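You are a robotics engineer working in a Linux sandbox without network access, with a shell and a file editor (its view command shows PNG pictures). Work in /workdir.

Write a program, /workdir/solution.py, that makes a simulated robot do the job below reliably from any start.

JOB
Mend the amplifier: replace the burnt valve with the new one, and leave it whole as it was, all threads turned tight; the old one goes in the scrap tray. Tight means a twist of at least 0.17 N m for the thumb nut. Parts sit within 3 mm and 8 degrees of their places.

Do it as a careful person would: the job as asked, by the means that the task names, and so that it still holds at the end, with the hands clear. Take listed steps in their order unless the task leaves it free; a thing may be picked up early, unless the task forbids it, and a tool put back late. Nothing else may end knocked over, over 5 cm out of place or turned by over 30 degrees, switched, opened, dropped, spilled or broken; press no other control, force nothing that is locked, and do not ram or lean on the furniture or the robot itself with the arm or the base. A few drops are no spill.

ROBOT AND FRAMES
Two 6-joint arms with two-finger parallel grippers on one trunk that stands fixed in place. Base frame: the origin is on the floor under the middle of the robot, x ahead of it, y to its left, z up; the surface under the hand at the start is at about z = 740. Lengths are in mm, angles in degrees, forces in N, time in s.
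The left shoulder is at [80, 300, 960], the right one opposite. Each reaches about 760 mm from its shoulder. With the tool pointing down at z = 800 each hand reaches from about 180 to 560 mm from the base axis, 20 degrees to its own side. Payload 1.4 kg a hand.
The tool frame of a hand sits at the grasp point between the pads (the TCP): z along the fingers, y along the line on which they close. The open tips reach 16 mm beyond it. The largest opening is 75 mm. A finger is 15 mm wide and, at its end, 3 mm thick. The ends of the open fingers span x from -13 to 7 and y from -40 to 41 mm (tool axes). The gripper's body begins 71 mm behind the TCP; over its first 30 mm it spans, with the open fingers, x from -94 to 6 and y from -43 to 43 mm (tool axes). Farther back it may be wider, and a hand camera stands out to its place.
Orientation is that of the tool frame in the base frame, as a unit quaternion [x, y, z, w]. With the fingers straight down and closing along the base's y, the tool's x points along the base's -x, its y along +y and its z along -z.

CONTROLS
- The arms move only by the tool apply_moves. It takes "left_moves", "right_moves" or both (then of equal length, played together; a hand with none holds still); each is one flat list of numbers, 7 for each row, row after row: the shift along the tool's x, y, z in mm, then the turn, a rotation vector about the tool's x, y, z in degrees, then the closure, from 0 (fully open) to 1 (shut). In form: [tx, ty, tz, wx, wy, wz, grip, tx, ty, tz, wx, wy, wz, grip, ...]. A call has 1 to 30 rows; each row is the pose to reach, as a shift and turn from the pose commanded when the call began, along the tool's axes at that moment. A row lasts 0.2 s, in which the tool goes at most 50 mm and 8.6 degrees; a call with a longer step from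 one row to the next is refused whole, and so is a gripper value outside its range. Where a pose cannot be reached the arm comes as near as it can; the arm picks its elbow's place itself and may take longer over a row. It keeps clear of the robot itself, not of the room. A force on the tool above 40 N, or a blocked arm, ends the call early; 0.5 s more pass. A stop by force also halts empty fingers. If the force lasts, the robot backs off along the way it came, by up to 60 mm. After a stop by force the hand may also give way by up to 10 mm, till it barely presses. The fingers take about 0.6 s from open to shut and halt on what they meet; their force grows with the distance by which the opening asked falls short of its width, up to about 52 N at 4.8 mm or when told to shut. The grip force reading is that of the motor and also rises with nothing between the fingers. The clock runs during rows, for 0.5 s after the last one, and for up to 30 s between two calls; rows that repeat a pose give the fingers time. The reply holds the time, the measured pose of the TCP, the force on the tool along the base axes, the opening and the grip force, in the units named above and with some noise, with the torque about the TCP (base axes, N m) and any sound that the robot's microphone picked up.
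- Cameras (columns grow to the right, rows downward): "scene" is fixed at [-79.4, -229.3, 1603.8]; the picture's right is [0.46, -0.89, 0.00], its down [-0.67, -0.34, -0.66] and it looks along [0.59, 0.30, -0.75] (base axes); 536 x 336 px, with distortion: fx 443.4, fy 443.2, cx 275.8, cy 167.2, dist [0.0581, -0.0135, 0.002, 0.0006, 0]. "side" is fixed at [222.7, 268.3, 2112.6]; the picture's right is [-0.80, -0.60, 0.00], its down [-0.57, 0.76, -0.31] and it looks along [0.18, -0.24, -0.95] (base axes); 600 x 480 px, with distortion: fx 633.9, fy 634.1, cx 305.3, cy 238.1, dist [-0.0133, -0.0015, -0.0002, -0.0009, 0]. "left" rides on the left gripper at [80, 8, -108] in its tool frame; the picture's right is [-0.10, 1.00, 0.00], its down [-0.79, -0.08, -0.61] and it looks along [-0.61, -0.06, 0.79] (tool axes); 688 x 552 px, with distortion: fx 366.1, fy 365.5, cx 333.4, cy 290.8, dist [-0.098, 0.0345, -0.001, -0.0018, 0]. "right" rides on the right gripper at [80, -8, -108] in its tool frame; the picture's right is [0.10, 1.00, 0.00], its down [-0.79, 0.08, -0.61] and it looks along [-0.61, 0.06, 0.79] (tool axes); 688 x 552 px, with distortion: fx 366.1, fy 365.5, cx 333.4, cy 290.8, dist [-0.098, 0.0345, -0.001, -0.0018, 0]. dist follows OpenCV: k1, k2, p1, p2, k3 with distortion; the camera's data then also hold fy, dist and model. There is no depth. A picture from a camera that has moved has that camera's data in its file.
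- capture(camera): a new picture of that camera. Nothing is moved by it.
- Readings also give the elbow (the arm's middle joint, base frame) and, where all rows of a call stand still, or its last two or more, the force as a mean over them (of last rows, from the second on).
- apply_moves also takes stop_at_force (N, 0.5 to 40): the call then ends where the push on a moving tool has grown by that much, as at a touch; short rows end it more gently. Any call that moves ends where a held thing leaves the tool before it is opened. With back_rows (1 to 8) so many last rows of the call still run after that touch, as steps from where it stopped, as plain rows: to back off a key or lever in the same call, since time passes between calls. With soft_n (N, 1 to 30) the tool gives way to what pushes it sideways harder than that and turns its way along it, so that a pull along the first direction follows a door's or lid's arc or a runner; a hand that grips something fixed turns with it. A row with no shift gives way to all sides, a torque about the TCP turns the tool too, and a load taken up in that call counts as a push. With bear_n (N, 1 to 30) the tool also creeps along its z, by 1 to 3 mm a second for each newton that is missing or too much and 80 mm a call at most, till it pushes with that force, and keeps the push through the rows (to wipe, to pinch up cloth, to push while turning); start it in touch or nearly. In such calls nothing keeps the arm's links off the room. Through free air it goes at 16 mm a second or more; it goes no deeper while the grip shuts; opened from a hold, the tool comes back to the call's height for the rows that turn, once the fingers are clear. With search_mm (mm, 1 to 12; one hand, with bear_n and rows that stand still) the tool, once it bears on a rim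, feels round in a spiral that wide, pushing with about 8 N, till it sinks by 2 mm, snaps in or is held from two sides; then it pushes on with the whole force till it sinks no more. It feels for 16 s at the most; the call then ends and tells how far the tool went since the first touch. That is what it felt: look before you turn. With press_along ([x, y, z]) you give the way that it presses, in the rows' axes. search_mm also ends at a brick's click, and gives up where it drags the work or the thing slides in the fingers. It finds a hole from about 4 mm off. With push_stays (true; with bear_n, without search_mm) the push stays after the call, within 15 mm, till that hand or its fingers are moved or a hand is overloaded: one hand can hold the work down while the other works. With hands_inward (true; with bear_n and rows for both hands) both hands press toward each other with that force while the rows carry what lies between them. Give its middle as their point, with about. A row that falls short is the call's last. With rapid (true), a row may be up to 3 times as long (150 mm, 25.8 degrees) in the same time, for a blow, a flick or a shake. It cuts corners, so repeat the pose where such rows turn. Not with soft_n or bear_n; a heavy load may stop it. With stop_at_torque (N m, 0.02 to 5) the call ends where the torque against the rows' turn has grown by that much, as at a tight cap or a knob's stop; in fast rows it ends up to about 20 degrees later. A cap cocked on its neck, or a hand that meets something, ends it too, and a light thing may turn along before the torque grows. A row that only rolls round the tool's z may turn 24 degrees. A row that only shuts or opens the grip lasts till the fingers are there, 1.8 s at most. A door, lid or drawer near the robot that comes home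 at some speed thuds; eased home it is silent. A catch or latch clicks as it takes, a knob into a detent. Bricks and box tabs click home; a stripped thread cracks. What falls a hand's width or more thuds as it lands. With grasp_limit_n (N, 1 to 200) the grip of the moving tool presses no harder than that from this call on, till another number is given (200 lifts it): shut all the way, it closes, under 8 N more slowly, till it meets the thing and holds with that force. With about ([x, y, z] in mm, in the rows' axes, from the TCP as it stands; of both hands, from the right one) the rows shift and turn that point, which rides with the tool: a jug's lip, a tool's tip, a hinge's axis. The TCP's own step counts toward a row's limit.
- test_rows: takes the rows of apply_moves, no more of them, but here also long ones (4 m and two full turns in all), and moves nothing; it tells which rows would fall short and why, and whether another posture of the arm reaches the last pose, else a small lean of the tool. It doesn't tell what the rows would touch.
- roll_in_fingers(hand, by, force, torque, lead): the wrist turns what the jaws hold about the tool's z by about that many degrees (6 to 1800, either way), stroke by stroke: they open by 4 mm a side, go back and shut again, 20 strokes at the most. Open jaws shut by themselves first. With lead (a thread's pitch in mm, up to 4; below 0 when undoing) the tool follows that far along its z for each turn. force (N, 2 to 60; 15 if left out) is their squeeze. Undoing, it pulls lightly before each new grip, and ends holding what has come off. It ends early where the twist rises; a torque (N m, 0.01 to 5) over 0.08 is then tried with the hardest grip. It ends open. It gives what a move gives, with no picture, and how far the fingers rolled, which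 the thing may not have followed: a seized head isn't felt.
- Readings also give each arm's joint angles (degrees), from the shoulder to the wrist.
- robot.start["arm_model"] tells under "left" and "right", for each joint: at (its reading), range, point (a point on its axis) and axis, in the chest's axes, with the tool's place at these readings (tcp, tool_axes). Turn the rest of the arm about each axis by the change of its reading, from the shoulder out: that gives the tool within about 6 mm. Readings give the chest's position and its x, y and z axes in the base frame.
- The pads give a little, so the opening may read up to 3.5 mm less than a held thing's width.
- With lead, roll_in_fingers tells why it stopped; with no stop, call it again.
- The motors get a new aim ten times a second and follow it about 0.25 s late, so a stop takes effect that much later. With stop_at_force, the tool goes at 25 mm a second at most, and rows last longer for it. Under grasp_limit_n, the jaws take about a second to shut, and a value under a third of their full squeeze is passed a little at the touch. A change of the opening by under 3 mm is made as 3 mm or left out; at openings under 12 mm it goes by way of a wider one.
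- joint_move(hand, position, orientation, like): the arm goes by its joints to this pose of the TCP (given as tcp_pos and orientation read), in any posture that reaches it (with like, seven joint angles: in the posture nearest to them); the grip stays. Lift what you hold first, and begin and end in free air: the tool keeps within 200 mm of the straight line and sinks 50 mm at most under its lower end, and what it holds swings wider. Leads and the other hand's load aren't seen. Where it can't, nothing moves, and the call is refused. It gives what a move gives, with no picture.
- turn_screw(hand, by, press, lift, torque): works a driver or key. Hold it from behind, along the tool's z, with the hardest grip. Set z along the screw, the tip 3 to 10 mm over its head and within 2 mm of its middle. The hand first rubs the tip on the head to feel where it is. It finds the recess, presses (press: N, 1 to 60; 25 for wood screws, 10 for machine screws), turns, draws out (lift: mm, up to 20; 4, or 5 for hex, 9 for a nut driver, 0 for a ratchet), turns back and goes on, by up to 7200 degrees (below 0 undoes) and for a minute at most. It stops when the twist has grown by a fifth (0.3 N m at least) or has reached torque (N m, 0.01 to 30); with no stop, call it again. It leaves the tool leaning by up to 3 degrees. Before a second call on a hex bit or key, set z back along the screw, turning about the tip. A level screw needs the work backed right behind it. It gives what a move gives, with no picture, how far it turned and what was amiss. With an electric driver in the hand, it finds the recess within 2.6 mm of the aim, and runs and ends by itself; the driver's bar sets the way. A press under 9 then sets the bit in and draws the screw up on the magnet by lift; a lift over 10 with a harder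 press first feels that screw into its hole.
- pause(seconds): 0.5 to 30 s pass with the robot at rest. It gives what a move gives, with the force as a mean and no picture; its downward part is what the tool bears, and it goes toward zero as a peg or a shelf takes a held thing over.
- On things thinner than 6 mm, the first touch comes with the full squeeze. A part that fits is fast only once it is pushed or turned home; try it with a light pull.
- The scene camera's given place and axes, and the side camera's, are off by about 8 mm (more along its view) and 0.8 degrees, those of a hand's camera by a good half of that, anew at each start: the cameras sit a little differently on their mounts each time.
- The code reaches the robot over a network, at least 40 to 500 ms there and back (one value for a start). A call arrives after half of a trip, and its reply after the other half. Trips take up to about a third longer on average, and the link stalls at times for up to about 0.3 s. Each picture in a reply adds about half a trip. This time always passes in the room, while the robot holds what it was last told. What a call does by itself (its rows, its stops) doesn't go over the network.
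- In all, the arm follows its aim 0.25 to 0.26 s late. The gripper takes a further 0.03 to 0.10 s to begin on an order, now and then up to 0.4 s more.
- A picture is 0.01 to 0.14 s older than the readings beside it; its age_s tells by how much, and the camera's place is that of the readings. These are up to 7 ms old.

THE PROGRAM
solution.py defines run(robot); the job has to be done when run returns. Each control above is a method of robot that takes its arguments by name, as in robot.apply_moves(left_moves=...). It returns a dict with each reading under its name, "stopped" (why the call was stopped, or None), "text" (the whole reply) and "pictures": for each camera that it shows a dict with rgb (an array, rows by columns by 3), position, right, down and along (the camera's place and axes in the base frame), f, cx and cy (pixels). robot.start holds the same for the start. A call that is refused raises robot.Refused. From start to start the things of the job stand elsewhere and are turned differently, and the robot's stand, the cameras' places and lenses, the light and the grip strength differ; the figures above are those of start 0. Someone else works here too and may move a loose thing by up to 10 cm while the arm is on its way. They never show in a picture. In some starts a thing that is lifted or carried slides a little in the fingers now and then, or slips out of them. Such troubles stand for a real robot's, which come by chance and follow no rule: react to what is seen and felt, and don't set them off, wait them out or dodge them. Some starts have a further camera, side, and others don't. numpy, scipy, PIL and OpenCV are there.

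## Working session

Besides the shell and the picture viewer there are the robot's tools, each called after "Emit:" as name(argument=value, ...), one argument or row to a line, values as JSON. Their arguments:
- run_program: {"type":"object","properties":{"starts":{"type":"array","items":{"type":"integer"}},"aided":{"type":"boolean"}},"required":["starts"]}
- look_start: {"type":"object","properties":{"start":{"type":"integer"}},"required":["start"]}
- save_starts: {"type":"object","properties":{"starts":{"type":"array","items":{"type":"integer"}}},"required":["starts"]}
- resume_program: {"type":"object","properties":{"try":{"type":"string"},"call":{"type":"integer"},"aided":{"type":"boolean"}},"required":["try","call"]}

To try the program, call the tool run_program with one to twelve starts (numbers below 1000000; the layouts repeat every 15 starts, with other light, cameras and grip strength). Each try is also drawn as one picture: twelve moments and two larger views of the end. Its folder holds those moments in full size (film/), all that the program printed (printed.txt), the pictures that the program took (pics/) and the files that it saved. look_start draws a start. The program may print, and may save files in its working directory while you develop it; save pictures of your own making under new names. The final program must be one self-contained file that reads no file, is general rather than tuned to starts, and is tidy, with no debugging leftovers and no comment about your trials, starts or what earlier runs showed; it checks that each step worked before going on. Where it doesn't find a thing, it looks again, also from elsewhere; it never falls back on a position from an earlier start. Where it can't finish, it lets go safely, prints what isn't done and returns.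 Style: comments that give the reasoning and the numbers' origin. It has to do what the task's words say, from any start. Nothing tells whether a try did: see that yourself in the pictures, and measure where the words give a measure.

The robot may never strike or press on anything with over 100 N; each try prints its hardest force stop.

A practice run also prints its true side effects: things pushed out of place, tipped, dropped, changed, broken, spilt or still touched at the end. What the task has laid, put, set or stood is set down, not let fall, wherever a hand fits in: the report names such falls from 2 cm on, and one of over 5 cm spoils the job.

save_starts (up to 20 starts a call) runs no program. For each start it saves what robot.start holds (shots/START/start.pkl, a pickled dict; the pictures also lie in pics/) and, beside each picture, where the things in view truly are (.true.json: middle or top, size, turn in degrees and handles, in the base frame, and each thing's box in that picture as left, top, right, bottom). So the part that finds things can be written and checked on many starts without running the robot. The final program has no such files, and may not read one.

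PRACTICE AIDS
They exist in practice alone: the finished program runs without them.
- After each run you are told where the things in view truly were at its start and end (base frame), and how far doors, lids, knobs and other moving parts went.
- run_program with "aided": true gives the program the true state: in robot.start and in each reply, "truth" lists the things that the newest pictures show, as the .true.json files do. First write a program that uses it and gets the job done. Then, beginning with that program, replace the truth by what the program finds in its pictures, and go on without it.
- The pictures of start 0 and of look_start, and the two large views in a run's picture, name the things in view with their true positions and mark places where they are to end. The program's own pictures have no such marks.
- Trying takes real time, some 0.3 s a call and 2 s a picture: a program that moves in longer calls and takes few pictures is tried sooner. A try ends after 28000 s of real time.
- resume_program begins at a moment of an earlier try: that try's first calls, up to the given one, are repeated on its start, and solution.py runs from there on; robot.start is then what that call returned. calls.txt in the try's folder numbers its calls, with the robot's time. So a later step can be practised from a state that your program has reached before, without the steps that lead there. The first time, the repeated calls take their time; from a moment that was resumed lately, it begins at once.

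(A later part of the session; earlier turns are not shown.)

```bash
cd /workdir; cat src/30_arm.py
```

```text
# ---------------------------------------------------------------- the arm

# Spheres round the moving parts; sizes are those of the task's text and of the hand's pictures.
# The shut finger on the +y side is a wedge: at each z of the tool, its far edge (x) and half its thickness.
FINGER_ROWS = [(14.5, -6, 1.5), (8, -10.5, 2.1), (0, -16, 2.7), (-10, -23, 3.5), (-20, -30, 5), (-32, -42, 6.7),
               (-46, -64, 8.7), (-60, -97, 11)]
FINGER_SPHERES = [((x, r, z), r) for z, far, r in FINGER_ROWS for x in np.linspace(6 - r, far + r, 4)]
# The hand and the arm: (frame of the chain, centre, radius).
ARM_SPHERES = ([(6, (x, y, -80), 17) for x in (-78, -56, -32, -8) for y in (-30, 0, 30)]
               + [(6, (-44, 0, z), 32) for z in (-105, -135, -166)]
               + [(6, (85, 0, -115), 21), (6, (50, 0, -113), 12), (6, (15, 0, -110), 12)]
               + [(3, (74, 0, 55), 42), (3, (0, 0, 0), 45), (3, (30, 0, 45), 38), (2, (0, 0, 0), 55)]
               + [(2, (x, 0, 60), 38) for x in (60, 120, 185)])
# What the hand's camera sees of a finger and of the rail behind it, as corners in the tool frame.
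FINGER_CORNERS = [(6, 0, 16), (6, 2.5, 16), (-5, 0, 16), (-5, 2.5, 16), (-50, 0, -40), (-90, 0, -61),
                  (-90, 24, -61), (4, 24, -61), (4, 0, -61), (4, 18, -38), (4, 0, -75), (4, 24, -75)]
FINGER_TIP = np.array([6.0, 1.8, 16.0])
FULL_OPENING = 75.0
NO_EFFORT = np.zeros(3), np.zeros(3)


def box_distance(points, pose, box):
    """Signed distance of points from a box."""
    p, spans = apply(inv(pose), points), np.reshape(box, (3, 2))
    d = np.maximum(spans[:, 0] - p, p - spans[:, 1])
    return norm(np.maximum(d, 0), axis=-1) + np.minimum(d.max(-1), 0)


def distance(points, obstacles):
    """Distance of points from the nearest of the obstacles (pose, box); what is beyond 120 mm doesn't matter."""
    least = np.full(points.shape[:-1], 120.0)
    for pose, box in obstacles:
        spans = np.reshape(box, (3, 2))
        offset = points - apply(pose, spans.mean(1))
        near = np.einsum("...i,...i->...", offset, offset) < (np.maximum(least, 0) + norm(np.diff(spans)) / 2) ** 2
        least[near] = np.minimum(least[near], box_distance(points[near], pose, box))
    return least


class Arm:
    """One arm.  Its readings are off by offsets of the joints, of its foot and of the hand, which
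    are learnt from pictures; all poses that go in and out of this class are true ones."""

    # Deviations of these offsets (six joints; shift and turn of the foot; of the hand) before any
    # picture: the task names 2 to 6 degrees for the hand, nearly all from the wrist.  The foot's yaw
    # and level place can't be told from the work's place, so they stay zero.
    UNKNOWN = np.array([0.01, 1, 1, 3, 3, 3, 0.01, 0.01, 6, 0.3, 0.8, 0.01, 8, 8, 8, 0.5, 0.5, 0.5])
    # Play of the gears: a joint trails its motor by this much.
    BACKLASH = np.array([0.17, 0.06, 0.03, 0.06, 0.05, 0.06])
    # N m for a radian between aim and joint; they agree with the sag under the cage's weight.
    STIFFNESS = np.array([80, 80, 80, 10, 10, 10.0])
    # Stick and slip make a joint's smallest moves this uncertain.
    JERK = np.array([0.1, 0.2, 0.25, 0.1, 0.08, 0.06])

    def __init__(self, robot, hand):
        self.robot, self.hand = robot, hand
        self.errors = np.zeros(18)
        self.trail = np.zeros(6)
        self.heard = ""    # the sounds since this was last emptied
        self.read(robot.start)
        self.aim = self.sent = self.q.copy()         # sent: the aim with the effort
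        self.sure = False                            # whether that is just what the robot has
        self.effort = NO_EFFORT                      # force that the tool is to exert, and where in it
        self.closure = 0.0
        self.load = []    # spheres (centre, radius) of what is held, in the tool frame
        self.given_mount = inv(self.reading) @ View(robot.start["pictures"][hand]).pose
        self.mount = self.given_mount.copy()    # the camera as seen from the real fingers
        # Friction stops each joint this far short of its aim, going down and going up.
        self.dead = np.array([[0.5, 1.2, 0.85, 0.9, 0.75, 0.75]] * 2)

    # -- readings and the error model

    def read(self, reply):
        side, key = SIDE[self.hand], self.hand + "_"
        j = reply[key + "joint angles"]
        joints = np.array([-side * j[0], j[1], j[3] - 90, j[4], side * (j[5] - 90), -side * j[6]])
        self.reading = frame(reply[key + "tcp_pos"], Rotation.from_quat(reply[key + "orientation"]).as_matrix())
        # The joints are rounded to 0.1 degree, which is up to a millimetre at the tool; its place is
        # read to 0.1 mm.  Least squares gets the best of both.
        model = forward(self.hand, joints)
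        weight = 0.03 / np.array([0.1, 0.1, 0.1, 0.05, 0.05, 0.05])
        A = tool_slopes(self.hand, joints) * weight[:, None]
        miss = weight * motion_of(self.reading @ inv(model), model[:3, 3])
        q = joints + np.linalg.solve(A.T @ A + np.eye(6), A.T @ miss)
        if hasattr(self, "q"):
            self.trail = np.clip(self.trail - (q - self.q), -self.BACKLASH, self.BACKLASH)
        self.q, self.reply = q, reply
        self.opening = reply[key + "opening"]
        self.twist = reply[key + "wrist_torque"][2]    # about the vertical, N m
        self.heard += str(reply.get("heard") or "")

    @staticmethod
    def sag(q):
        """What the arm's weight adds to the joints, as measured against pictures: the shoulder and the
        wrist bend with their load, and the wrist's play falls to the loaded side."""
        r = np.radians(q)
        dip, sag = r[..., 1:4].sum(-1), np.zeros_like(r)
        pitch, yaw = np.cos(dip), -np.sin(r[..., 4]) * np.sin(dip)
        sag[..., 1] = 0.25 * np.sin(r[..., 1])
        sag[..., 3] = 0.36 * pitch + 0.08 * np.tanh(25 * pitch)
        sag[..., 4] = 0.1 * yaw + 0.1 * np.tanh(8 * yaw)
        return sag

    def foot(self, errors):
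        return motion(errors[6:12], shoulder(self.hand))

    def camera_pose(self, q, errors):
        return (self.foot(errors) @ forward(self.hand, q + errors[:6] + self.sag(q))
                @ motion(errors[12:]) @ self.given_mount)

    def hand_offset(self):
        return motion(self.errors[12:]) @ self.given_mount @ inv(self.mount)

    def pose_at(self, q):
        return self.camera_pose(q, self.errors) @ inv(self.mount)

    @property
    def joints(self):
        return self.q + self.trail

    @property
    def pose(self):
        return self.pose_at(self.joints)

    def joints_for(self, poses):
        poses = inv(self.foot(self.errors)) @ np.asarray(poses) @ inv(self.hand_offset())
        q = inverse(self.hand, poses) - self.errors[:6]
        return q - self.sag(q)

    def look(self):
        """A picture from the hand, placed by the error model, with the hand itself masked."""
        reply = self.robot.capture(camera=self.hand)
        self.heard += str(reply.get("heard") or "")
        view = View(reply["pictures"][self.hand])
        view.pose = self.camera_pose(self.joints, self.errors)
        pose = self.pose
        for side in (1, -1):
            corners = (np.array(FINGER_CORNERS) + (0, self.opening / 2 + self.closure * 1.5, 0)) * (1, side, 1)
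            cv2.fillConvexPoly(view.hidden, cv2.convexHull(np.int32(view.project(apply(pose, corners)))), 1)
        rail = view.project(apply(pose, [(-70, -45, -64), (-70, 45, -64), (0, -45, -62), (0, 45, -62)]))
        view.hidden[int(rail[2:, 1].min()) - 8:] = 1
        margin = 7 if (self.mount != self.given_mount).any() else 45
        view.hidden = cv2.dilate(view.hidden, np.ones((margin, margin), np.uint8))
        return view

    # -- clearance

    def spheres(self, q, opening=None, load=None):
        """Centres (poses x spheres x 3) and radii of the fingers, the arm and the load."""
        half = (self.opening if opening is None else opening) / 2
        parts = [(6, (x, side * (y + half), z), r) for (x, y, z), r in FINGER_SPHERES for side in (1, -1)]
        parts += ARM_SPHERES + [(6, c, r) for c, r in (self.load if load is None else load)]
        frames = self.foot(self.errors) @ chain(self.hand, np.atleast_2d(q) + self.errors[:6])
        frames[:, 6] = frames[:, 6] @ self.hand_offset()
        index, centres, radii = (np.array(part) for part in zip(*parts))
        spread = np.zeros((len(index), 7, 4))
        spread[np.arange(len(index)), index] = np.c_[centres, np.ones(len(index))]
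        return spread.reshape(-1, 28) @ frames[:, :, :3].swapaxes(2, 3).reshape(-1, 28, 3), radii

    def gaps(self, q, obstacles, opening=None, load=None):
        """Gap of each sphere to the obstacles (pose, box) and the table, for each set of joint angles."""
        q = np.atleast_2d(q)
        reached = slack(q) > 1
        centres, radii = self.spheres(q[reached], opening, load)
        gaps = np.full((len(q), len(radii)), -99.0)
        gaps[reached] = np.minimum(distance(centres, obstacles), centres[..., 2] - TABLE) - radii
        return gaps

    def clearance(self, q, obstacles, opening=None):
        return self.gaps(q, obstacles, opening).min(1)

    def merit(self, poses, obstacles, opening):
        """How good poses are to work in: 1 with room to spare; 0 or less with the finger tips 1.5 mm
        from an obstacle, the rest of the fingers 3 mm, the arm 7 mm, or a joint 3 degrees from its limit."""
        q = self.joints_for(poses).reshape(-1, 6)
        gaps = np.split(self.gaps(q, obstacles, opening, []), [len(FINGER_SPHERES), 2 * len(FINGER_SPHERES)], 1)
        spare = [(gaps[0].min(1) - 1.5) / 2.5, (gaps[1].min(1) - 3) / 4, (gaps[2].min(1) - 7) / 7, (slack(q) - 3) / 5]
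        return (1 - np.exp(-np.maximum(spare, -3)).sum(0) - 0.3 * strain(q)).reshape(np.shape(poses)[:-2])

    def route(self, goal, obstacles, gap):
        """Joint waypoints to the goal: straight if that is clear, else by the shortest of many detours."""
        start = np.clip(self.q, LOW + 1.5, HIGH - 1.5)
        ends = self.clearance(np.array([start, goal]), obstacles)

        def clear(a, b, first, last):
            # Near its ends a way need not be clearer than these ends are.
            count = int(np.abs(b - a).max() / 2.5) + 2
            s = np.linspace(0, 1, count)
            need = np.minimum.reduce([gap + 0 * s, first - 2 + 1.2 * s * count, last - 2 + 1.2 * (1 - s) * count])
            return (self.clearance(a + s[:, None] * (b - a), obstacles) >= need).all()

        if clear(start, goal, *ends):
            return [goal]
        rng = np.random.default_rng(0)
        weight = np.array([1.5, 1.5, 1.2, 0.7, 0.6, 0.4])
        vias = (start + rng.random((1500, 1)) * (goal - start)
                + rng.normal(size=(1500, 6)) / weight * rng.uniform(4, 30, (1500, 1)))
        vias = vias[self.clearance(vias, obstacles) > gap + 5]
        # A load is kept low, so that it can't fall far.
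        heights = bool(self.load) * np.maximum(forward(self.hand, vias)[:, 2, 3], 950)
        lengths = norm((vias - start) * weight, axis=1) + norm((vias - goal) * weight, axis=1)
        vias = vias[np.argsort(lengths + heights / 2)]
        # Out of a narrow place, the way is straight up.
        above = self.joints_for([raised(self.pose_at(q), dz) for dz in (60, 120, 180) for q in (start, goal)])
        outward, inward = [], []
        for via in np.vstack([vias[:20], above[slack(above) > 1], vias[20:150], vias[150::4]]):
            out, back = clear(start, via, ends[0], 99), clear(via, goal, 99, ends[1])
            if out and back:
                return [via, goal]
            outward += [via] * int(out)
            inward += [via] * int(back)
        for a in outward[:25]:
            for b in inward[:25]:
                if clear(a, b, 99, 99):
                    return [a, b, goal]
        if gap > 10:
            return self.route(goal, obstacles, 0.6 * gap)
        raise Trouble("no clear way for the arm")

    # -- moving

    def with_effort(self, aim):
        """The joints are springs: set off from the aim by this much, they exert the effort."""
        force, point = self.effort
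        torques = np.degrees(tool_slopes(self.hand, aim, point)[:3]).T @ force / 1000
        return np.clip(aim + np.degrees(torques / self.STIFFNESS), LOW + 0.6, HIGH - 0.6)

    def send(self, aims, **options):
        """Play joint aims, one a row.  Steps that are too long for a row are split."""
        if not self.sure:
            self.renew_aim()
        path = [self.sent]
        for aim in map(self.with_effort, aims):
            for count in itertools.count(1):
                part = np.linspace(path[-1], aim, count + 1)
                steps = inv(forward(self.hand, part[:-1])) @ forward(self.hand, part[1:])
                # A load is carried at half speed.  As the elbow nears straight (-76 degrees), its brisk
                # moves read as ever larger forces, so they are kept small.
                if (norm(steps[:, :3, 3], axis=1).max() < (20 if self.load else 40)
                        and norm(rotvec(steps), axis=1).max() < 8.3
                        and abs(part[1, 2] - part[0, 2]) < (max(part[:, 2].min() + 76, 17) / 27) ** 2):
                    break
            path += list(part[1:])
        for first in range(1, len(path), 30):
            part = np.array(path[first:first + 30])
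            steps = inv(forward(self.hand, self.sent)) @ forward(self.hand, part)
            rows = np.c_[steps[:, :3, 3], rotvec(steps), np.full(len(steps), self.closure)]
            try:
                self.read(self.robot.apply_moves(**{self.hand + "_moves": rows.ravel().tolist()}, **options))
            except self.robot.Refused as refusal:
                raise Trouble("a move was refused: %s" % refusal)
            self.sent = part[-1]
            if self.reply["stopped"] or "out of reach" in self.reply["text"]:
                self.aim, self.sent, self.sure = self.q, self.q, False
                raise Trouble("the arm stopped: %s" % (self.reply["stopped"] or "out of reach"))
            if self.load and self.opening < 4:
                raise Trouble("the fingers are empty")
        self.aim = aims[-1]

    def renew_aim(self):
        """Rows count from the last aim, which is only roughly known at the start and after a stop, so
        set it anew.  That is refused while the hand touches something; till then the rough one will do."""
        q, here = self.q, forward(self.hand, self.q)
        with suppress(self.robot.Refused):
            self.read(self.robot.joint_move(hand=self.hand, position=here[:3, 3].tolist(),
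                                            orientation=Rotation.from_matrix(here[:3, :3]).as_quat().tolist(),
                                            like=self.reply[self.hand + "_joint angles"]))
            self.sent, self.sure = q, not self.reply["stopped"]

    @property
    def middle(self):
        """The aim, counted from the joints, that just bears the arm's weight."""
        return (self.dead[1] - self.dead[0]) / 2

    def lead(self, way):
        """How far the aim has to run ahead of joints that move the given way (-1 to 1 each)."""
        return way * np.where(way > 0, self.dead[1], self.dead[0])

    def run_joints(self, path, learn=True, **options):
        """Follow joint angles, with the aim ahead by the friction."""
        path = np.asarray(path)
        if not (slack(path) > -1).all():
            raise Trouble("a pose is out of reach")
        steps = np.diff(np.vstack([self.joints, path]), axis=0)
        way, trail, aims = np.zeros(6), self.trail, []
        for q, step in zip(path, steps):
            way = np.clip(way + step / 0.12, -1, 1)
            trail = np.clip(trail - step, -self.BACKLASH, self.BACKLASH)
            aims.append(q - trail + self.lead(way))
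        before = self.q
        self.send(aims + aims[-1:] * 2, **options)
        if learn:
            for j in np.flatnonzero((np.abs(way) == 1) & (way * (self.q - before) > 0.5)):
                short = np.clip(way[j] * (self.aim[j] - self.q[j]), 0, 2.2)
                self.dead[int(way[j] > 0), j] += 0.25 * (short - self.dead[int(way[j] > 0), j])

    def travel(self, goal, obstacles, gap=15):
        """Go to a pose through free air."""
        goal = self.joints_for(goal)
        if slack(goal) < 0:
            raise Trouble("a pose is out of reach")
        for q in self.route(goal, obstacles, gap):
            # The last bit is taken slowly, so that the joints don't coast past it.
            near = q - (q - self.joints) * min(0.5, 1.5 / max(np.abs(q - self.joints).max(), 1e-6))
            self.run_joints([near, q])

    def follow(self, poses, **options):
        self.run_joints(self.joints_for(poses), **options)

    def line(self, goal, step=8.0, **options):
        """Go straight to a pose, step mm a row."""
        far = max(norm(goal[:3, 3] - self.pose[:3, 3]) / step, norm(rotvec(goal @ inv(self.pose))) / (0.6 * step))
        self.follow(blend(self.pose, goal, int(far) + 1), **options)

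    def approach(self, goal, point=(0, 0, 0), **tolerances):
        """Go straight to a pose near other things.  On a long way the joints may run some
        millimetres past their aim, so the last 6 mm are a move of their own."""
        way = goal[:3, 3] - self.pose[:3, 3]
        if norm(way) > 9:
            self.line(frame(-6 * unit(way)) @ goal)
        self.line(goal, step=2)
        return self.settle(goal, point, **tolerances)

    def settle(self, goal, point=(0, 0, 0), level=0.4, height=1.6, turn=1.0, tries=8):
        """Nudge the tool onto a pose, till the given point of it is within the tolerances."""
        weight = 1 / np.array([level, level, height, turn, turn, turn])
        boost = np.zeros((2, 6))
        for attempt in range(tries + 1):
            miss = weight * motion_of(goal @ inv(self.pose), apply(self.pose, point))
            if attempt == tries or max(norm(miss[:2]), abs(miss[2]), norm(miss[3:])) < 1:
                break
            # Each joint that moves adds its own jerk, so take the set that is likely to end nearest.
            J = tool_slopes(self.hand, self.q, point) * weight[:, None]
            plans = []
            for bits in range(1, 64):
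                A = J * (bits >> np.arange(6) & 1)
                step = np.linalg.solve(A.T @ A + np.diag(0.1 * (A * A).sum(0) + 1e-6), A.T @ miss)
                plans.append((norm(miss - A @ step) ** 2 + norm(A * self.JERK) ** 2, step))
            step = min(plans, key=lambda plan: plan[0])[1]
            way, before = np.sign(step.round(4)), self.q
            step = step + np.abs(way) * (self.trail + way * self.BACKLASH)
            # A steady aim makes a joint stick and then jump.  A push of two rows moves it by about
            # 0.6 of what the push has beyond the friction, and can be as small as needed.
            side = (way > 0).astype(int), np.arange(6)
            push = np.where(way, step / 0.6 + self.lead(way) + way * boost[side], self.middle)
            self.send([before + push] * 2 + [before + step + self.middle] * 2)
            boost[side] += 0.8 * np.clip(way * (before + step - self.q), -0.3, 0.3)
        LOG("  settle", attempt, miss / weight)
        return attempt < tries

    def relax(self):
        """Take the aim back to where the joints are, so that they push on nothing."""
        self.send([self.q + self.middle])

    def open_to(self, opening):
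        self.closure = float(np.clip(1 - opening / FULL_OPENING, 0, 1))
        self.send([self.aim])

    def grip(self, force):
        """Shut with a limited force; returns the opening.  Under 8 N the jaws are slow."""
        self.closure = 1.0
        self.send([self.q + self.middle] * (2 if force >= 8 else 12), grasp_limit_n=force)
        return self.opening
```

```bash
cd /workdir; cat src/80_steps.py src/90_run.py; cat build.py
```

```text
    # -- when something goes wrong

    def recover(self, missing):
        """Get the hand free, and stop trusting the place of what has gone missing."""
        arm, thing = self.arm, self.held
        arm.read(self.robot.pause(seconds=1.5))    # till the fingers, and what has left them, are at rest
        if thing and not thing.fills(arm.opening):
            thing.pose = arm.pose @ self.grasp
            self.held, arm.load, missing = None, [], thing
        if missing not in (None, self.chassis, self.held):
            self.lose(missing)
        if self.held:
            # What doesn't follow a pull of 20 mm (8 N) is fast in a socket or on a thread.
            low = arm.pose
            self.press(-thing.weight)
            if slack(arm.joints_for(raised(low, 20))) > 0:
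                self.rise(20, step=4)
                if arm.pose[2, 3] < low[2, 3] + 8:
                    self.let_go()
        if not self.held:
            arm.effort = NO_EFFORT
            arm.relax()
            arm.open_to(max(arm.opening, 36))
            self.back_off()
            if missing is self.chassis:
                self.locate_amplifier()

    def regain(self):
        """Find what is lost.  The burnt valve may already be where it belongs."""
        if self.lost is self.old and self.tray_is_filled():
            self.lost, self.scrapped = None, True
        elif self.lost:
            self.retrieve(self.lost)

    def put_down(self):
        """Leave the held thing on a free part of the table.  A valve that is held from above can't be laid down."""
        thing = self.held
        if thing is self.cage:
            return self.park_cage()
        if thing in self.nuts:
            places, costs = self.nut_places(thing)
        else:
            places, costs = self.valve_places(thing)
            near = np.argsort(costs + norm(places[:, :2, 3] - thing.pose[:2, 3], axis=1) / 500)[:300]
            places, costs = turned(places[near], 15), costs[near, None]
        merit, place = self.best_place(thing, self.grasp, places, 30, costs)
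        if merit < 0 and thing is self.new and self.best_place(thing, self.grasp, turned(self.hole, 4), 25)[0] > merit:
            return self.put_in_block()
        if merit < -0.9:
            raise Trouble("no place for the %s" % thing.name)
        self.set_down(place)

    def clear_hand(self):
        if self.held:
            self.put_down()
        self.travel(frame((310, 300 * SIDE[self.arm.hand], 975), attitude(0, 10)))

    def leave_anywhere(self):
        """The last resort for a thing that has no place: rest it on whatever is below it.
        The arm gives by 1 mm for 0.4 N, so a step of 10 mm that meets something presses but lightly."""
        if self.held:
            self.press(1)
            while True:
                height = self.arm.pose[2, 3]
                self.rise(-10, step=2)
                if self.arm.pose[2, 3] > height - 4:
                    break
            self.let_go()
            self.back_off()
        self.clear_hand()

    def attempt(self, name, step, *arguments, tries=6, seek=True):
        """Each step can be begun anew from whatever state a failed try has left.  Returns whether it worked."""
        for _ in range(tries):
            try:
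                trouble, self.trouble = self.trouble, None
                if trouble and self.things:
                    self.recover(getattr(trouble, "missing", None))
                if seek:
                    self.regain()
                step(*arguments)
                return True
            except Exception as trouble:    # whatever it is, the arm must not be left in the work
                self.trouble = trouble
                print("%s: %s" % (name, trouble))
        return False

    # -- the whole job

    def on_nuts(self, name, step):
        """Do a step for both nuts.  One that has fallen out of sight or reach is left for later."""
        for nut, side in zip(self.nuts, (1, -1)):
            if not self.attempt(name, step, nut, side, tries=4):
                if self.held or self.seated(nut, self.stud(side)):
                    return False
                self.lost = None
        return True

    def mend(self):
        do = self.attempt
        ready = (do("finding the amplifier", self.find_work) and do("measuring the arm", self.calibrate)
                 and do("finding the loose parts", self.survey) and do("standing the new valve", self.stand_valve))
        # A nut that has fallen behind the cage can only be got at with the cage off.  If that happens
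        # while the nuts go back on, it takes a second round.
        for _ in range(2):
            ready = (ready and self.on_nuts("taking off a nut", self.remove_nut)
                     and do("taking off the cage", self.park_cage)
                     and do("scrapping the burnt valve", self.scrap_valve)
                     and do("fitting the new valve", self.fit_valve)
                     and self.on_nuts("gathering a nut", lambda nut, _: self.park_nut(nut)))
            at_hand = all(self.on_table(nut) for nut in self.nuts)
            ready = (ready and do("putting back the cage", self.replace_cage)
                     and self.on_nuts("screwing on a nut", self.replace_nut))
            if not ready or not at_hand or len(self.tight) == len(self.nuts):
                break
        if self.arm and not do("clearing the hand", self.clear_hand, tries=4, seek=False):
            do("letting go", self.leave_anywhere, seek=False)

    def undone(self):
        states = {"the burnt valve is not in the tray": self.scrapped, "the new valve is not fitted": self.fitted,
                  "the cage is not on": self.closed, "a nut is not on tight": len(self.tight) == len(self.nuts),
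                  "the hand is not clear": not self.trouble}
        return [what for what, done in states.items() if not done]


def run(robot):
    job = Job(robot)
    job.mend()
    print("NOT DONE: " + "; ".join(job.undone()) if job.undone() else "The amplifier is mended.")
"""build.py [RUN K [LAST]] -> dev solution.py (restoring RUN's state before step K; RUN '-' = none); build.py final ; build.py off RUN K -> offline replay in /workdir/off"""
import sys,glob,ast,os,shutil,pickle
src=''.join(open(f).read() for f in sorted(glob.glob('/workdir/src/*.py')))
a=sys.argv[1:]
def dev(rep,k,last=99): return src+(open('/workdir/dev/exp%s.py'%os.environ['EXP']).read() if os.environ.get('EXP') else '')+open('/workdir/dev/wrap.py').read().replace('REPLAY',repr(rep)).replace('UPTO',repr(k)).replace('LAST',str(last))
if a[:1]==['final']:
    lines=src.split('\n');drop=set()
    for n in ast.walk(ast.parse(src)):
        if isinstance(n,ast.Expr) and isinstance(n.value,ast.Call) and getattr(n.value.func,'id','') in('LOG','SHOW'): drop|=set(range(n.lineno-1,n.end_lineno))
    out='\n'.join(l for i,l in enumerate(lines) if i not in drop);ast.parse(out);assert 'TRUTH' not in out and 'TRUE(' not in out
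    open('/workdir/solution.py','w').write(out)
elif a[:1]==['off']:
    shutil.rmtree('/workdir/off',ignore_errors=True);os.makedirs('/workdir/off');os.chdir('/workdir/off')
    open('off.py','w').write(dev(a[1],a[2] if a[2:] else 0));import runpy;runpy.run_path('off.py')['run'](None)
else:
    rep=a[0] if a and a[0]!='-' else None
    open('/workdir/solution.py','w').write(dev(rep,a[1] if a else 0,int(a[2]) if a[2:] else 99))
    for r,k in zip(rep.split(','),a[1].split(',')*20) if rep else []: print('resume',r,'call',pickle.load(open('/workdir/runs/%s/state_%s.pkl'%(r,k),'rb'))['n'])
os.environ.pop('EXP',0);open('/workdir/dev/sol.py','w').write(dev(None,0))
```

```bash
cd /workdir; cp -r src src_ctx14; python3 build.py; cat dev/wrap.py; grep -n "THREAD\b\|STUD_LEAD\|NUT_HEAD\|CAGE_TOP" src/40_parts.py src/10_geometry.py
```

```text
# ======== development wrapper
import pickle as _pk, os as _os, time as _time, traceback as _tb
np.set_printoptions(precision=2, suppress=True, linewidth=200)
_W = dict(n=0, quiet=False, t=0, f=None, shown=0, truth=None)
KEEP = object()
def LOG(*a):
    if a and a[0] is KEEP:
        a[1].outline, a[1].weights = a[2:]; return
    if _W["f"] is None: _W["f"] = open("log.txt", "w")
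    a = [round(float(x), 2) if isinstance(x, (float, np.floating)) else x for x in a]
    import builtins; builtins.print("[%d %.0fs]" % (_W["n"], _W["t"]), *a, file=_W["f"], flush=True)
def TRUTH(name):
    return [t for t in _W["truth"] or [] if name in t["name"]]
def MINE(job):
    if "M" not in _W:
        c = [t for t in job.robot.start["truth"] if t["name"] == "valve cage"][0]
        M = job.room @ inv(placed(*c["centre"][:2], c["yaw"]))
        if not job.things: return M
        _W["M"] = M
    return _W["M"]
def TRUE(job, thing):
    """truth minus belief of a thing's centre, and both tilts"""
    name, centre = {"cage": ("valve cage", (0, 0, 860)), "nut": ("thumb nut", (0, 0, 7))}.get(thing.name, (thing.name, (0, 0, 32)))
    pose = job.arm.pose @ job.grasp if job.held is thing else thing.pose
    ts = [t for t in _W["truth"] or [] if name in t["name"] and "centre" in t]
    if not ts: return None
    off = lambda t: apply(MINE(job), t["centre"]) - apply(pose, centre)
    t = min(ts, key=lambda t: norm(off(t)))
    return "off %s z %d tilt %s/%.1f yaw %d/%d" % (off(t).round(1), t["centre"][2], t.get("tilt"), between(pose[:3, 2], UP), t["yaw"], bearing(pose[:2, 0]))
def SHOW(tag, view, found, *more):
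    im = cv2.LUT(view.rgb[..., ::-1].copy(), (255 * (np.arange(256) / 255) ** .7).astype(np.uint8))
    cv2.drawContours(im, cv2.findContours(view.hidden, cv2.RETR_LIST, cv2.CHAIN_APPROX_SIMPLE)[0], -1, (120, 60, 0), 1)
    for f in (found,) + more:
        if f:
            for p, w, s in zip(view.project(apply(f.motion, f.outline.points)), f.weights, f.seen):
                if s: cv2.circle(im, tuple(np.int32(p * 16)), 10, (0, 255, 0) if w > .25 else (255, 0, 255), -1, cv2.LINE_AA, 4)
    _os.makedirs("dbg", exist_ok=True); _W["shown"] += 1
    if found:
        px = view.project(apply(found.motion, found.outline.points)); c = (px.min(0) + px.max(0)) / 2; h = max((px.max(0) - px.min(0)).max() / 2 + 25, 60); k = 230 / h
        z = cv2.warpAffine(cv2.LUT(view.rgb[..., ::-1].copy(), (255 * (np.arange(256) / 255) ** .7).astype(np.uint8)), np.array([[k, 0, (h - c[0]) * k], [0, k, (h - c[1]) * k]]), (460, 460), flags=cv2.INTER_CUBIC)
        for p, w, s in zip((px - c + h) * k, found.weights, found.seen):
            if s: cv2.circle(z, tuple(np.int32(p * 16)), 16, (0, 255, 0) if w > .25 else (255, 0, 255), -1, cv2.LINE_AA, 4)
        cv2.putText(z, "%d %s %.2f" % (_W["n"], tag, found.quality), (3, 14), 0, .5, (0, 255, 255)); cv2.imwrite("dbg/z%04d_%03d.jpg" % (_W["n"], _W["shown"]), z, [1, 93])
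    cv2.imwrite("dbg/%04d_%03d_%s.jpg" % (_W["n"], _W["shown"], tag), im, [1, 93])
def _watch(job, r):
    import copy
    arm = copy.copy(job.arm); arm.read(r); pose = arm.pose; last = _W.setdefault("last", {})
    for t in r["truth"]:
        if "centre" not in t or t["name"] == "leaflet": continue
        c = apply(MINE(job), t["centre"]).round(1); name = t["name"]
        near = norm(c - pose[:3, 3]) < (90 if "cage" in name else 60)
        mine = job.held is not None and job.held.name in name and near
        if name == "thumb nut":
            mine = mine and norm(c - pose[:3, 3]) < 25
            if mine: name = "held nut"
            else:
                old = last.setdefault("nuts", [])
                if len(old) > 1 and not near and not any(norm(c - o) < 9 for o in old): LOG("EVENT nut at", c, "tilt", t.get("tilt"))
                old.append(c) if not any(norm(c - o) < 2 for o in old) else None
                continue
        rel = apply(inv(pose), c)
        if name in last:
            n, c0, rel0, mine0, near0, t0 = last[name]
            if mine and mine0 and _W["n"] - n < 4:
                if norm(rel - rel0) > 3 and arm.closure == 1: LOG("EVENT slide", name, (rel - rel0).round(1), "z", c[2], "tilt", t0.get("tilt"), t.get("tilt"))
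            elif name != "held nut" and not mine0 and not mine and norm(c - c0) > (12 if near or near0 else 3): LOG("EVENT moved", name, c0, c, t0.get("yaw"), t.get("yaw"), "since", n, "hand", pose[:3, 3].round())
            elif name != "held nut" and mine0 and not mine and norm(c - c0) > 19: LOG("EVENT fell", name, c0, c, t.get("tilt"))
        last[name] = (_W["n"], c, rel, mine, near, t)
class _Done(BaseException): pass
class _Robot:
    def __init__(s, robot, replay=None):
        s.robot, s.log = robot, []
        s.old = _pk.load(open("/workdir/runs/%s/log.pkl" % replay, "rb")) if replay else None
        s.start = s.old["start"] if replay else robot.start
        s.Refused = robot.Refused if robot else RuntimeError
        _W["truth"] = s.start.get("truth")
    def __getattr__(s, name):
        def call(**kw):
            _W["n"] += 1
            if s.robot is None:
                if _W["n"] > len(s.old["log"]): raise _Done()
                e = s.old["log"][_W["n"] - 1]
                if e["name"] != name: LOG("replay differs", e["name"], name); raise _Done()
                r = e["r"]
            else:
                try: r = getattr(s.robot, name)(**kw)
                except s.Refused as x: r = dict(refused=str(x))
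            s.log.append(dict(name=name, kw=kw, r=r))
            if "refused" in r: LOG("REFUSED", name, r["refused"]); raise s.Refused(r["refused"])
            _W["t"] = r.get("time", _W["t"]); _W["truth"] = r.get("truth", _W["truth"])
            x = [l for l in r["text"].split("\n") if not l.startswith(("left_", "right_", "chest", "time", "taken")) and "joints allow" not in l]
            if x: LOG("  TEXT", name, x)
            if "left_tcp_pos" in r and r.get("truth") and _W.get("job") and _W["job"].things: _watch(_W["job"], r)
            return r
        return call
def _freeze(job):
    seen = {}
    def f(x):
        if isinstance(x, (Arm, Thing)):
            if id(x) not in seen:
                seen[id(x)] = None
                seen[id(x)] = (type(x).__name__, {k: f(v) for k, v in x.__dict__.items() if k not in ("robot", "fixed_edges", "edge_points")})
            return ("@", id(x))
        if isinstance(x, Exception): return None
        if isinstance(x, list): return [f(v) for v in x]
        if isinstance(x, dict): return {k: f(v) for k, v in x.items() if k != "pictures"}
        return x
    return dict(job=f({k: v for k, v in job.__dict__.items() if k != "robot"}), seen=seen, n=_W["n"])
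def _thaw(job, st):
    objs = {i: Arm(job.robot, d["hand"]) if c == "Arm" else Thing(d["name"], d["pose"]) for i, (c, d) in st["seen"].items()}
    def f(x):
        if isinstance(x, tuple) and len(x) == 2 and isinstance(x[0], str) and x[0] == "@": return objs[x[1]]
        if isinstance(x, list): return [f(v) for v in x]
        if isinstance(x, dict): return {k: f(v) for k, v in x.items()}
        return x
    for i, (c, d) in st["seen"].items():
        if c == "Arm": d.setdefault("sure", True)
    for i, (c, d) in st["seen"].items(): objs[i].__dict__.update({k: f(v) for k, v in d.items() if c == "Arm" or k not in MODELS[d["name"]]})
    for o in objs.values():
        if isinstance(o, Arm):
            o.robot = job.robot
            if o.sent is None: o.sent, o.sure = o.q, False
    job.__dict__.update(f(st["job"])); _W["n"] = st["n"]
_run, _attempt, _look = run, Job.attempt, Job.look
def _save(job, tag):
    _pk.dump(dict(_freeze(job), k=_W["k"]), open("state_%s.pkl" % tag, "wb"))
def _marked_look(job):
    if "k" in _W: _save(job, "c%d" % _W["n"])
    return _look(job)
Job.look = _marked_look
_retrieve = Job.retrieve
def _marked_retrieve(job, thing):
    if "k" in _W: job.lose(thing); _save(job, "r%d" % _W["n"])
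    return _retrieve(job, thing)
Job.retrieve = _marked_retrieve
def run(robot, replay=REPLAY, first=UPTO):
    if replay and "," in replay:
        i = [x.split("_")[1] for x in replay.split(",")].index(_os.path.basename(_os.getcwd()).split("_")[1])
        replay, first = replay.split(",")[i], (str(first).split(",") * 20)[i]
    r = _Robot(robot, replay); t = _time.time()
    S = dict(k=-1, begin=0)
    def attempt(job, name, step, *args, **kw):
        S["k"] += 1; k = S["k"]
        if k == 0:
            _W["job"] = job
            if replay and str(first) != "0":
                st = _pk.load(open("/workdir/runs/%s/state_%s.pkl" % (replay, first), "rb"))
                _thaw(job, st); r.log = r.old["log"][:_W["n"]]; S["begin"] = st["k"] if "k" in st else int(first)
                _W["truth"] = r.log[-1]["r"].get("truth")
        if k < S["begin"]: return True
        if k >= LAST: raise _Done()
        _W["k"] = k; _save(job, k); LOG("STEP", k, name, "call", _W["n"], "real", _time.time() - t)
        if "_hook" in globals(): _hook(job, k)
        return _attempt(job, name, step, *args, **kw)
    Job.attempt = attempt
    def _print(*a):
        import sys, builtins
        x = sys.exc_info()[1]
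        if isinstance(x, Trouble): LOG("TROUBLE", x, [f.name for f in _tb.extract_tb(x.__traceback__)][1:])
        elif x: LOG("CRASH", _tb.format_exc())
        else: LOG("PRINT", *a)
        builtins.print(*a)
    globals()["print"] = _print
    try: _run(r)
    except _Done: LOG("replay ends")
    except Trouble as x: print(x)
    except Exception: LOG(_tb.format_exc()); print(_tb.format_exc()[-600:])
    finally:
        LOG("real time", _time.time() - t)
        if robot: _pk.dump(dict(start=r.start, log=r.log), open("log.pkl", "wb"))
src/40_parts.py:15:STUD_LEAD, THREAD = 8.5, 6.5    # a nut slides this far down a stud, and is then screwed down this far
src/40_parts.py:23:CAGE_TOP = 890.0
src/40_parts.py:25:CAGE_BOX = np.array([[-113, -31, DECK], [113, 31, CAGE_TOP]])
src/40_parts.py:26:CAGE = [("dark", CAGE_BOX.T.ravel()), (None, (-45, 45, -5.5, 5.5, CAGE_TOP, 924))]
src/40_parts.py:27:SLOTS = [("slot", (s * x - 1.8, s * x + 1.8, -19, 19, CAGE_TOP, CAGE_TOP + 0.1))
src/40_parts.py:33:NUT_HEAD = np.array([0, 0, 10.5])
src/40_parts.py:36:CLOSED = CHASSIS + CAGE + [("brass", (x, 0, 11.85, CAGE_TOP + 5.5, CAGE_TOP + 13.7)) for x in (-STUD_X, STUD_X)]
src/40_parts.py:66:    "nut": dict(solids=NUT, middle=NUT_HEAD, step=1.5, least=0.19, tallest=25, weight=0.3, widths=(10, 28), opening=36,
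src/40_parts.py:67:                axle=(NUT_HEAD, UP), spheres=[((0, 0, 9), 12)]),
```

Emit:
run_program(
  starts=[311],
  aided=true,
)

```text
start 311: the program ran to its end; ended at 1776 s after 704 calls; force stops 0; side effects: none; picture: runs/066_start311/film.png
truly, at the start (base frame, mm): valve cage middle [425.0, -170.0, 860.0], turned -135.0 degrees; preamp valve middle [467.0, -128.0, 821.0], turned -135.0 degrees; new valve middle [537.0, 53.0, 755.0], turned 32.0 degrees; rectifier valve middle [383.0, -213.0, 826.0], turned -135.0 degrees; thumb nut middle [496.0, -99.0, 897.0], turned -135.0 degrees; thumb nut middle [354.0, -242.0, 897.0], turned -135.0 degrees; burnt valve middle [425.0, -170.0, 831.0], turned -135.0 degrees; amp scrap top [684.0, -104.0, 744.0], turned -156.0 degrees; amplifier chassis middle [448.0, -193.0, 822.0], turned -135.0 degrees; amplifier tone knob middle [352.0, -180.0, 775.0], turned to -135.0 degrees (shut -135.0, open 135.0); red bar magnet middle [319.0, -401.0, 752.0], turned -135.0 degrees; amplifier volume knob middle [386.0, -146.0, 775.0], turned to -135.0 degrees (shut -135.0, open 135.0); brass base plate middle [270.0, -352.0, 760.0], turned -135.0 degrees; blue bar magnet middle [349.0, -431.0, 752.0], turned -135.0 degrees; bass pickup cover middle [395.0, -482.0, 750.0], turned -135.0 degrees; cream bobbin middle [163.0, -441.0, 746.0], turned -135.0 degrees
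truly, at the end (base frame, mm): valve cage middle [424.0, -171.0, 860.0], turned -135.0 degrees; preamp valve middle [467.0, -128.0, 821.0], turned -135.0 degrees; new valve middle [425.0, -170.0, 831.0], turned -135.0 degrees; rectifier valve middle [383.0, -213.0, 826.0], turned -135.0 degrees; thumb nut middle [496.0, -99.0, 897.0], turned 171.0 degrees; thumb nut middle [354.0, -242.0, 897.0], turned -92.0 degrees; burnt valve middle [708.0, -110.0, 759.0], turned 23.0 degrees; amp scrap top [684.0, -104.0, 744.0], turned -156.0 degrees; amplifier tone knob middle [352.0, -180.0, 775.0], turned to -135.0 degrees (shut -135.0, open 135.0); brass base plate middle [270.0, -352.0, 760.0], turned -135.0 degrees; red bar magnet middle [319.0, -401.0, 752.0], turned -135.0 degrees; amplifier chassis middle [448.0, -193.0, 822.0], turned -135.0 degrees; blue bar magnet middle [349.0, -431.0, 752.0], turned -135.0 degrees; amplifier volume knob middle [386.0, -146.0, 775.0], turned to -135.0 degrees (shut -135.0, open 135.0); bass pickup cover middle [395.0, -482.0, 750.0], turned -135.0 degrees; cream bobbin middle [163.0, -441.0, 746.0], turned -135.0 degrees
truly, parts that move: amplifier tone knob turns from -135 (shut) to 135 (open) degrees: -135 at the start, -135 to -135 on the way, -135 at the end; amplifier volume knob turns from -135 (shut) to 135 (open) degrees: -135 at the start, -135 to -135 on the way, -135 at the end
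a nut is tight at 0.36 N m
screwing on a nut: the arm stopped: stopped in row 7 (right hand): the held thing left the tool; the commanded pose is now the measured one
a nut is tight at 0.40 N m
The amplifier is mended.
```

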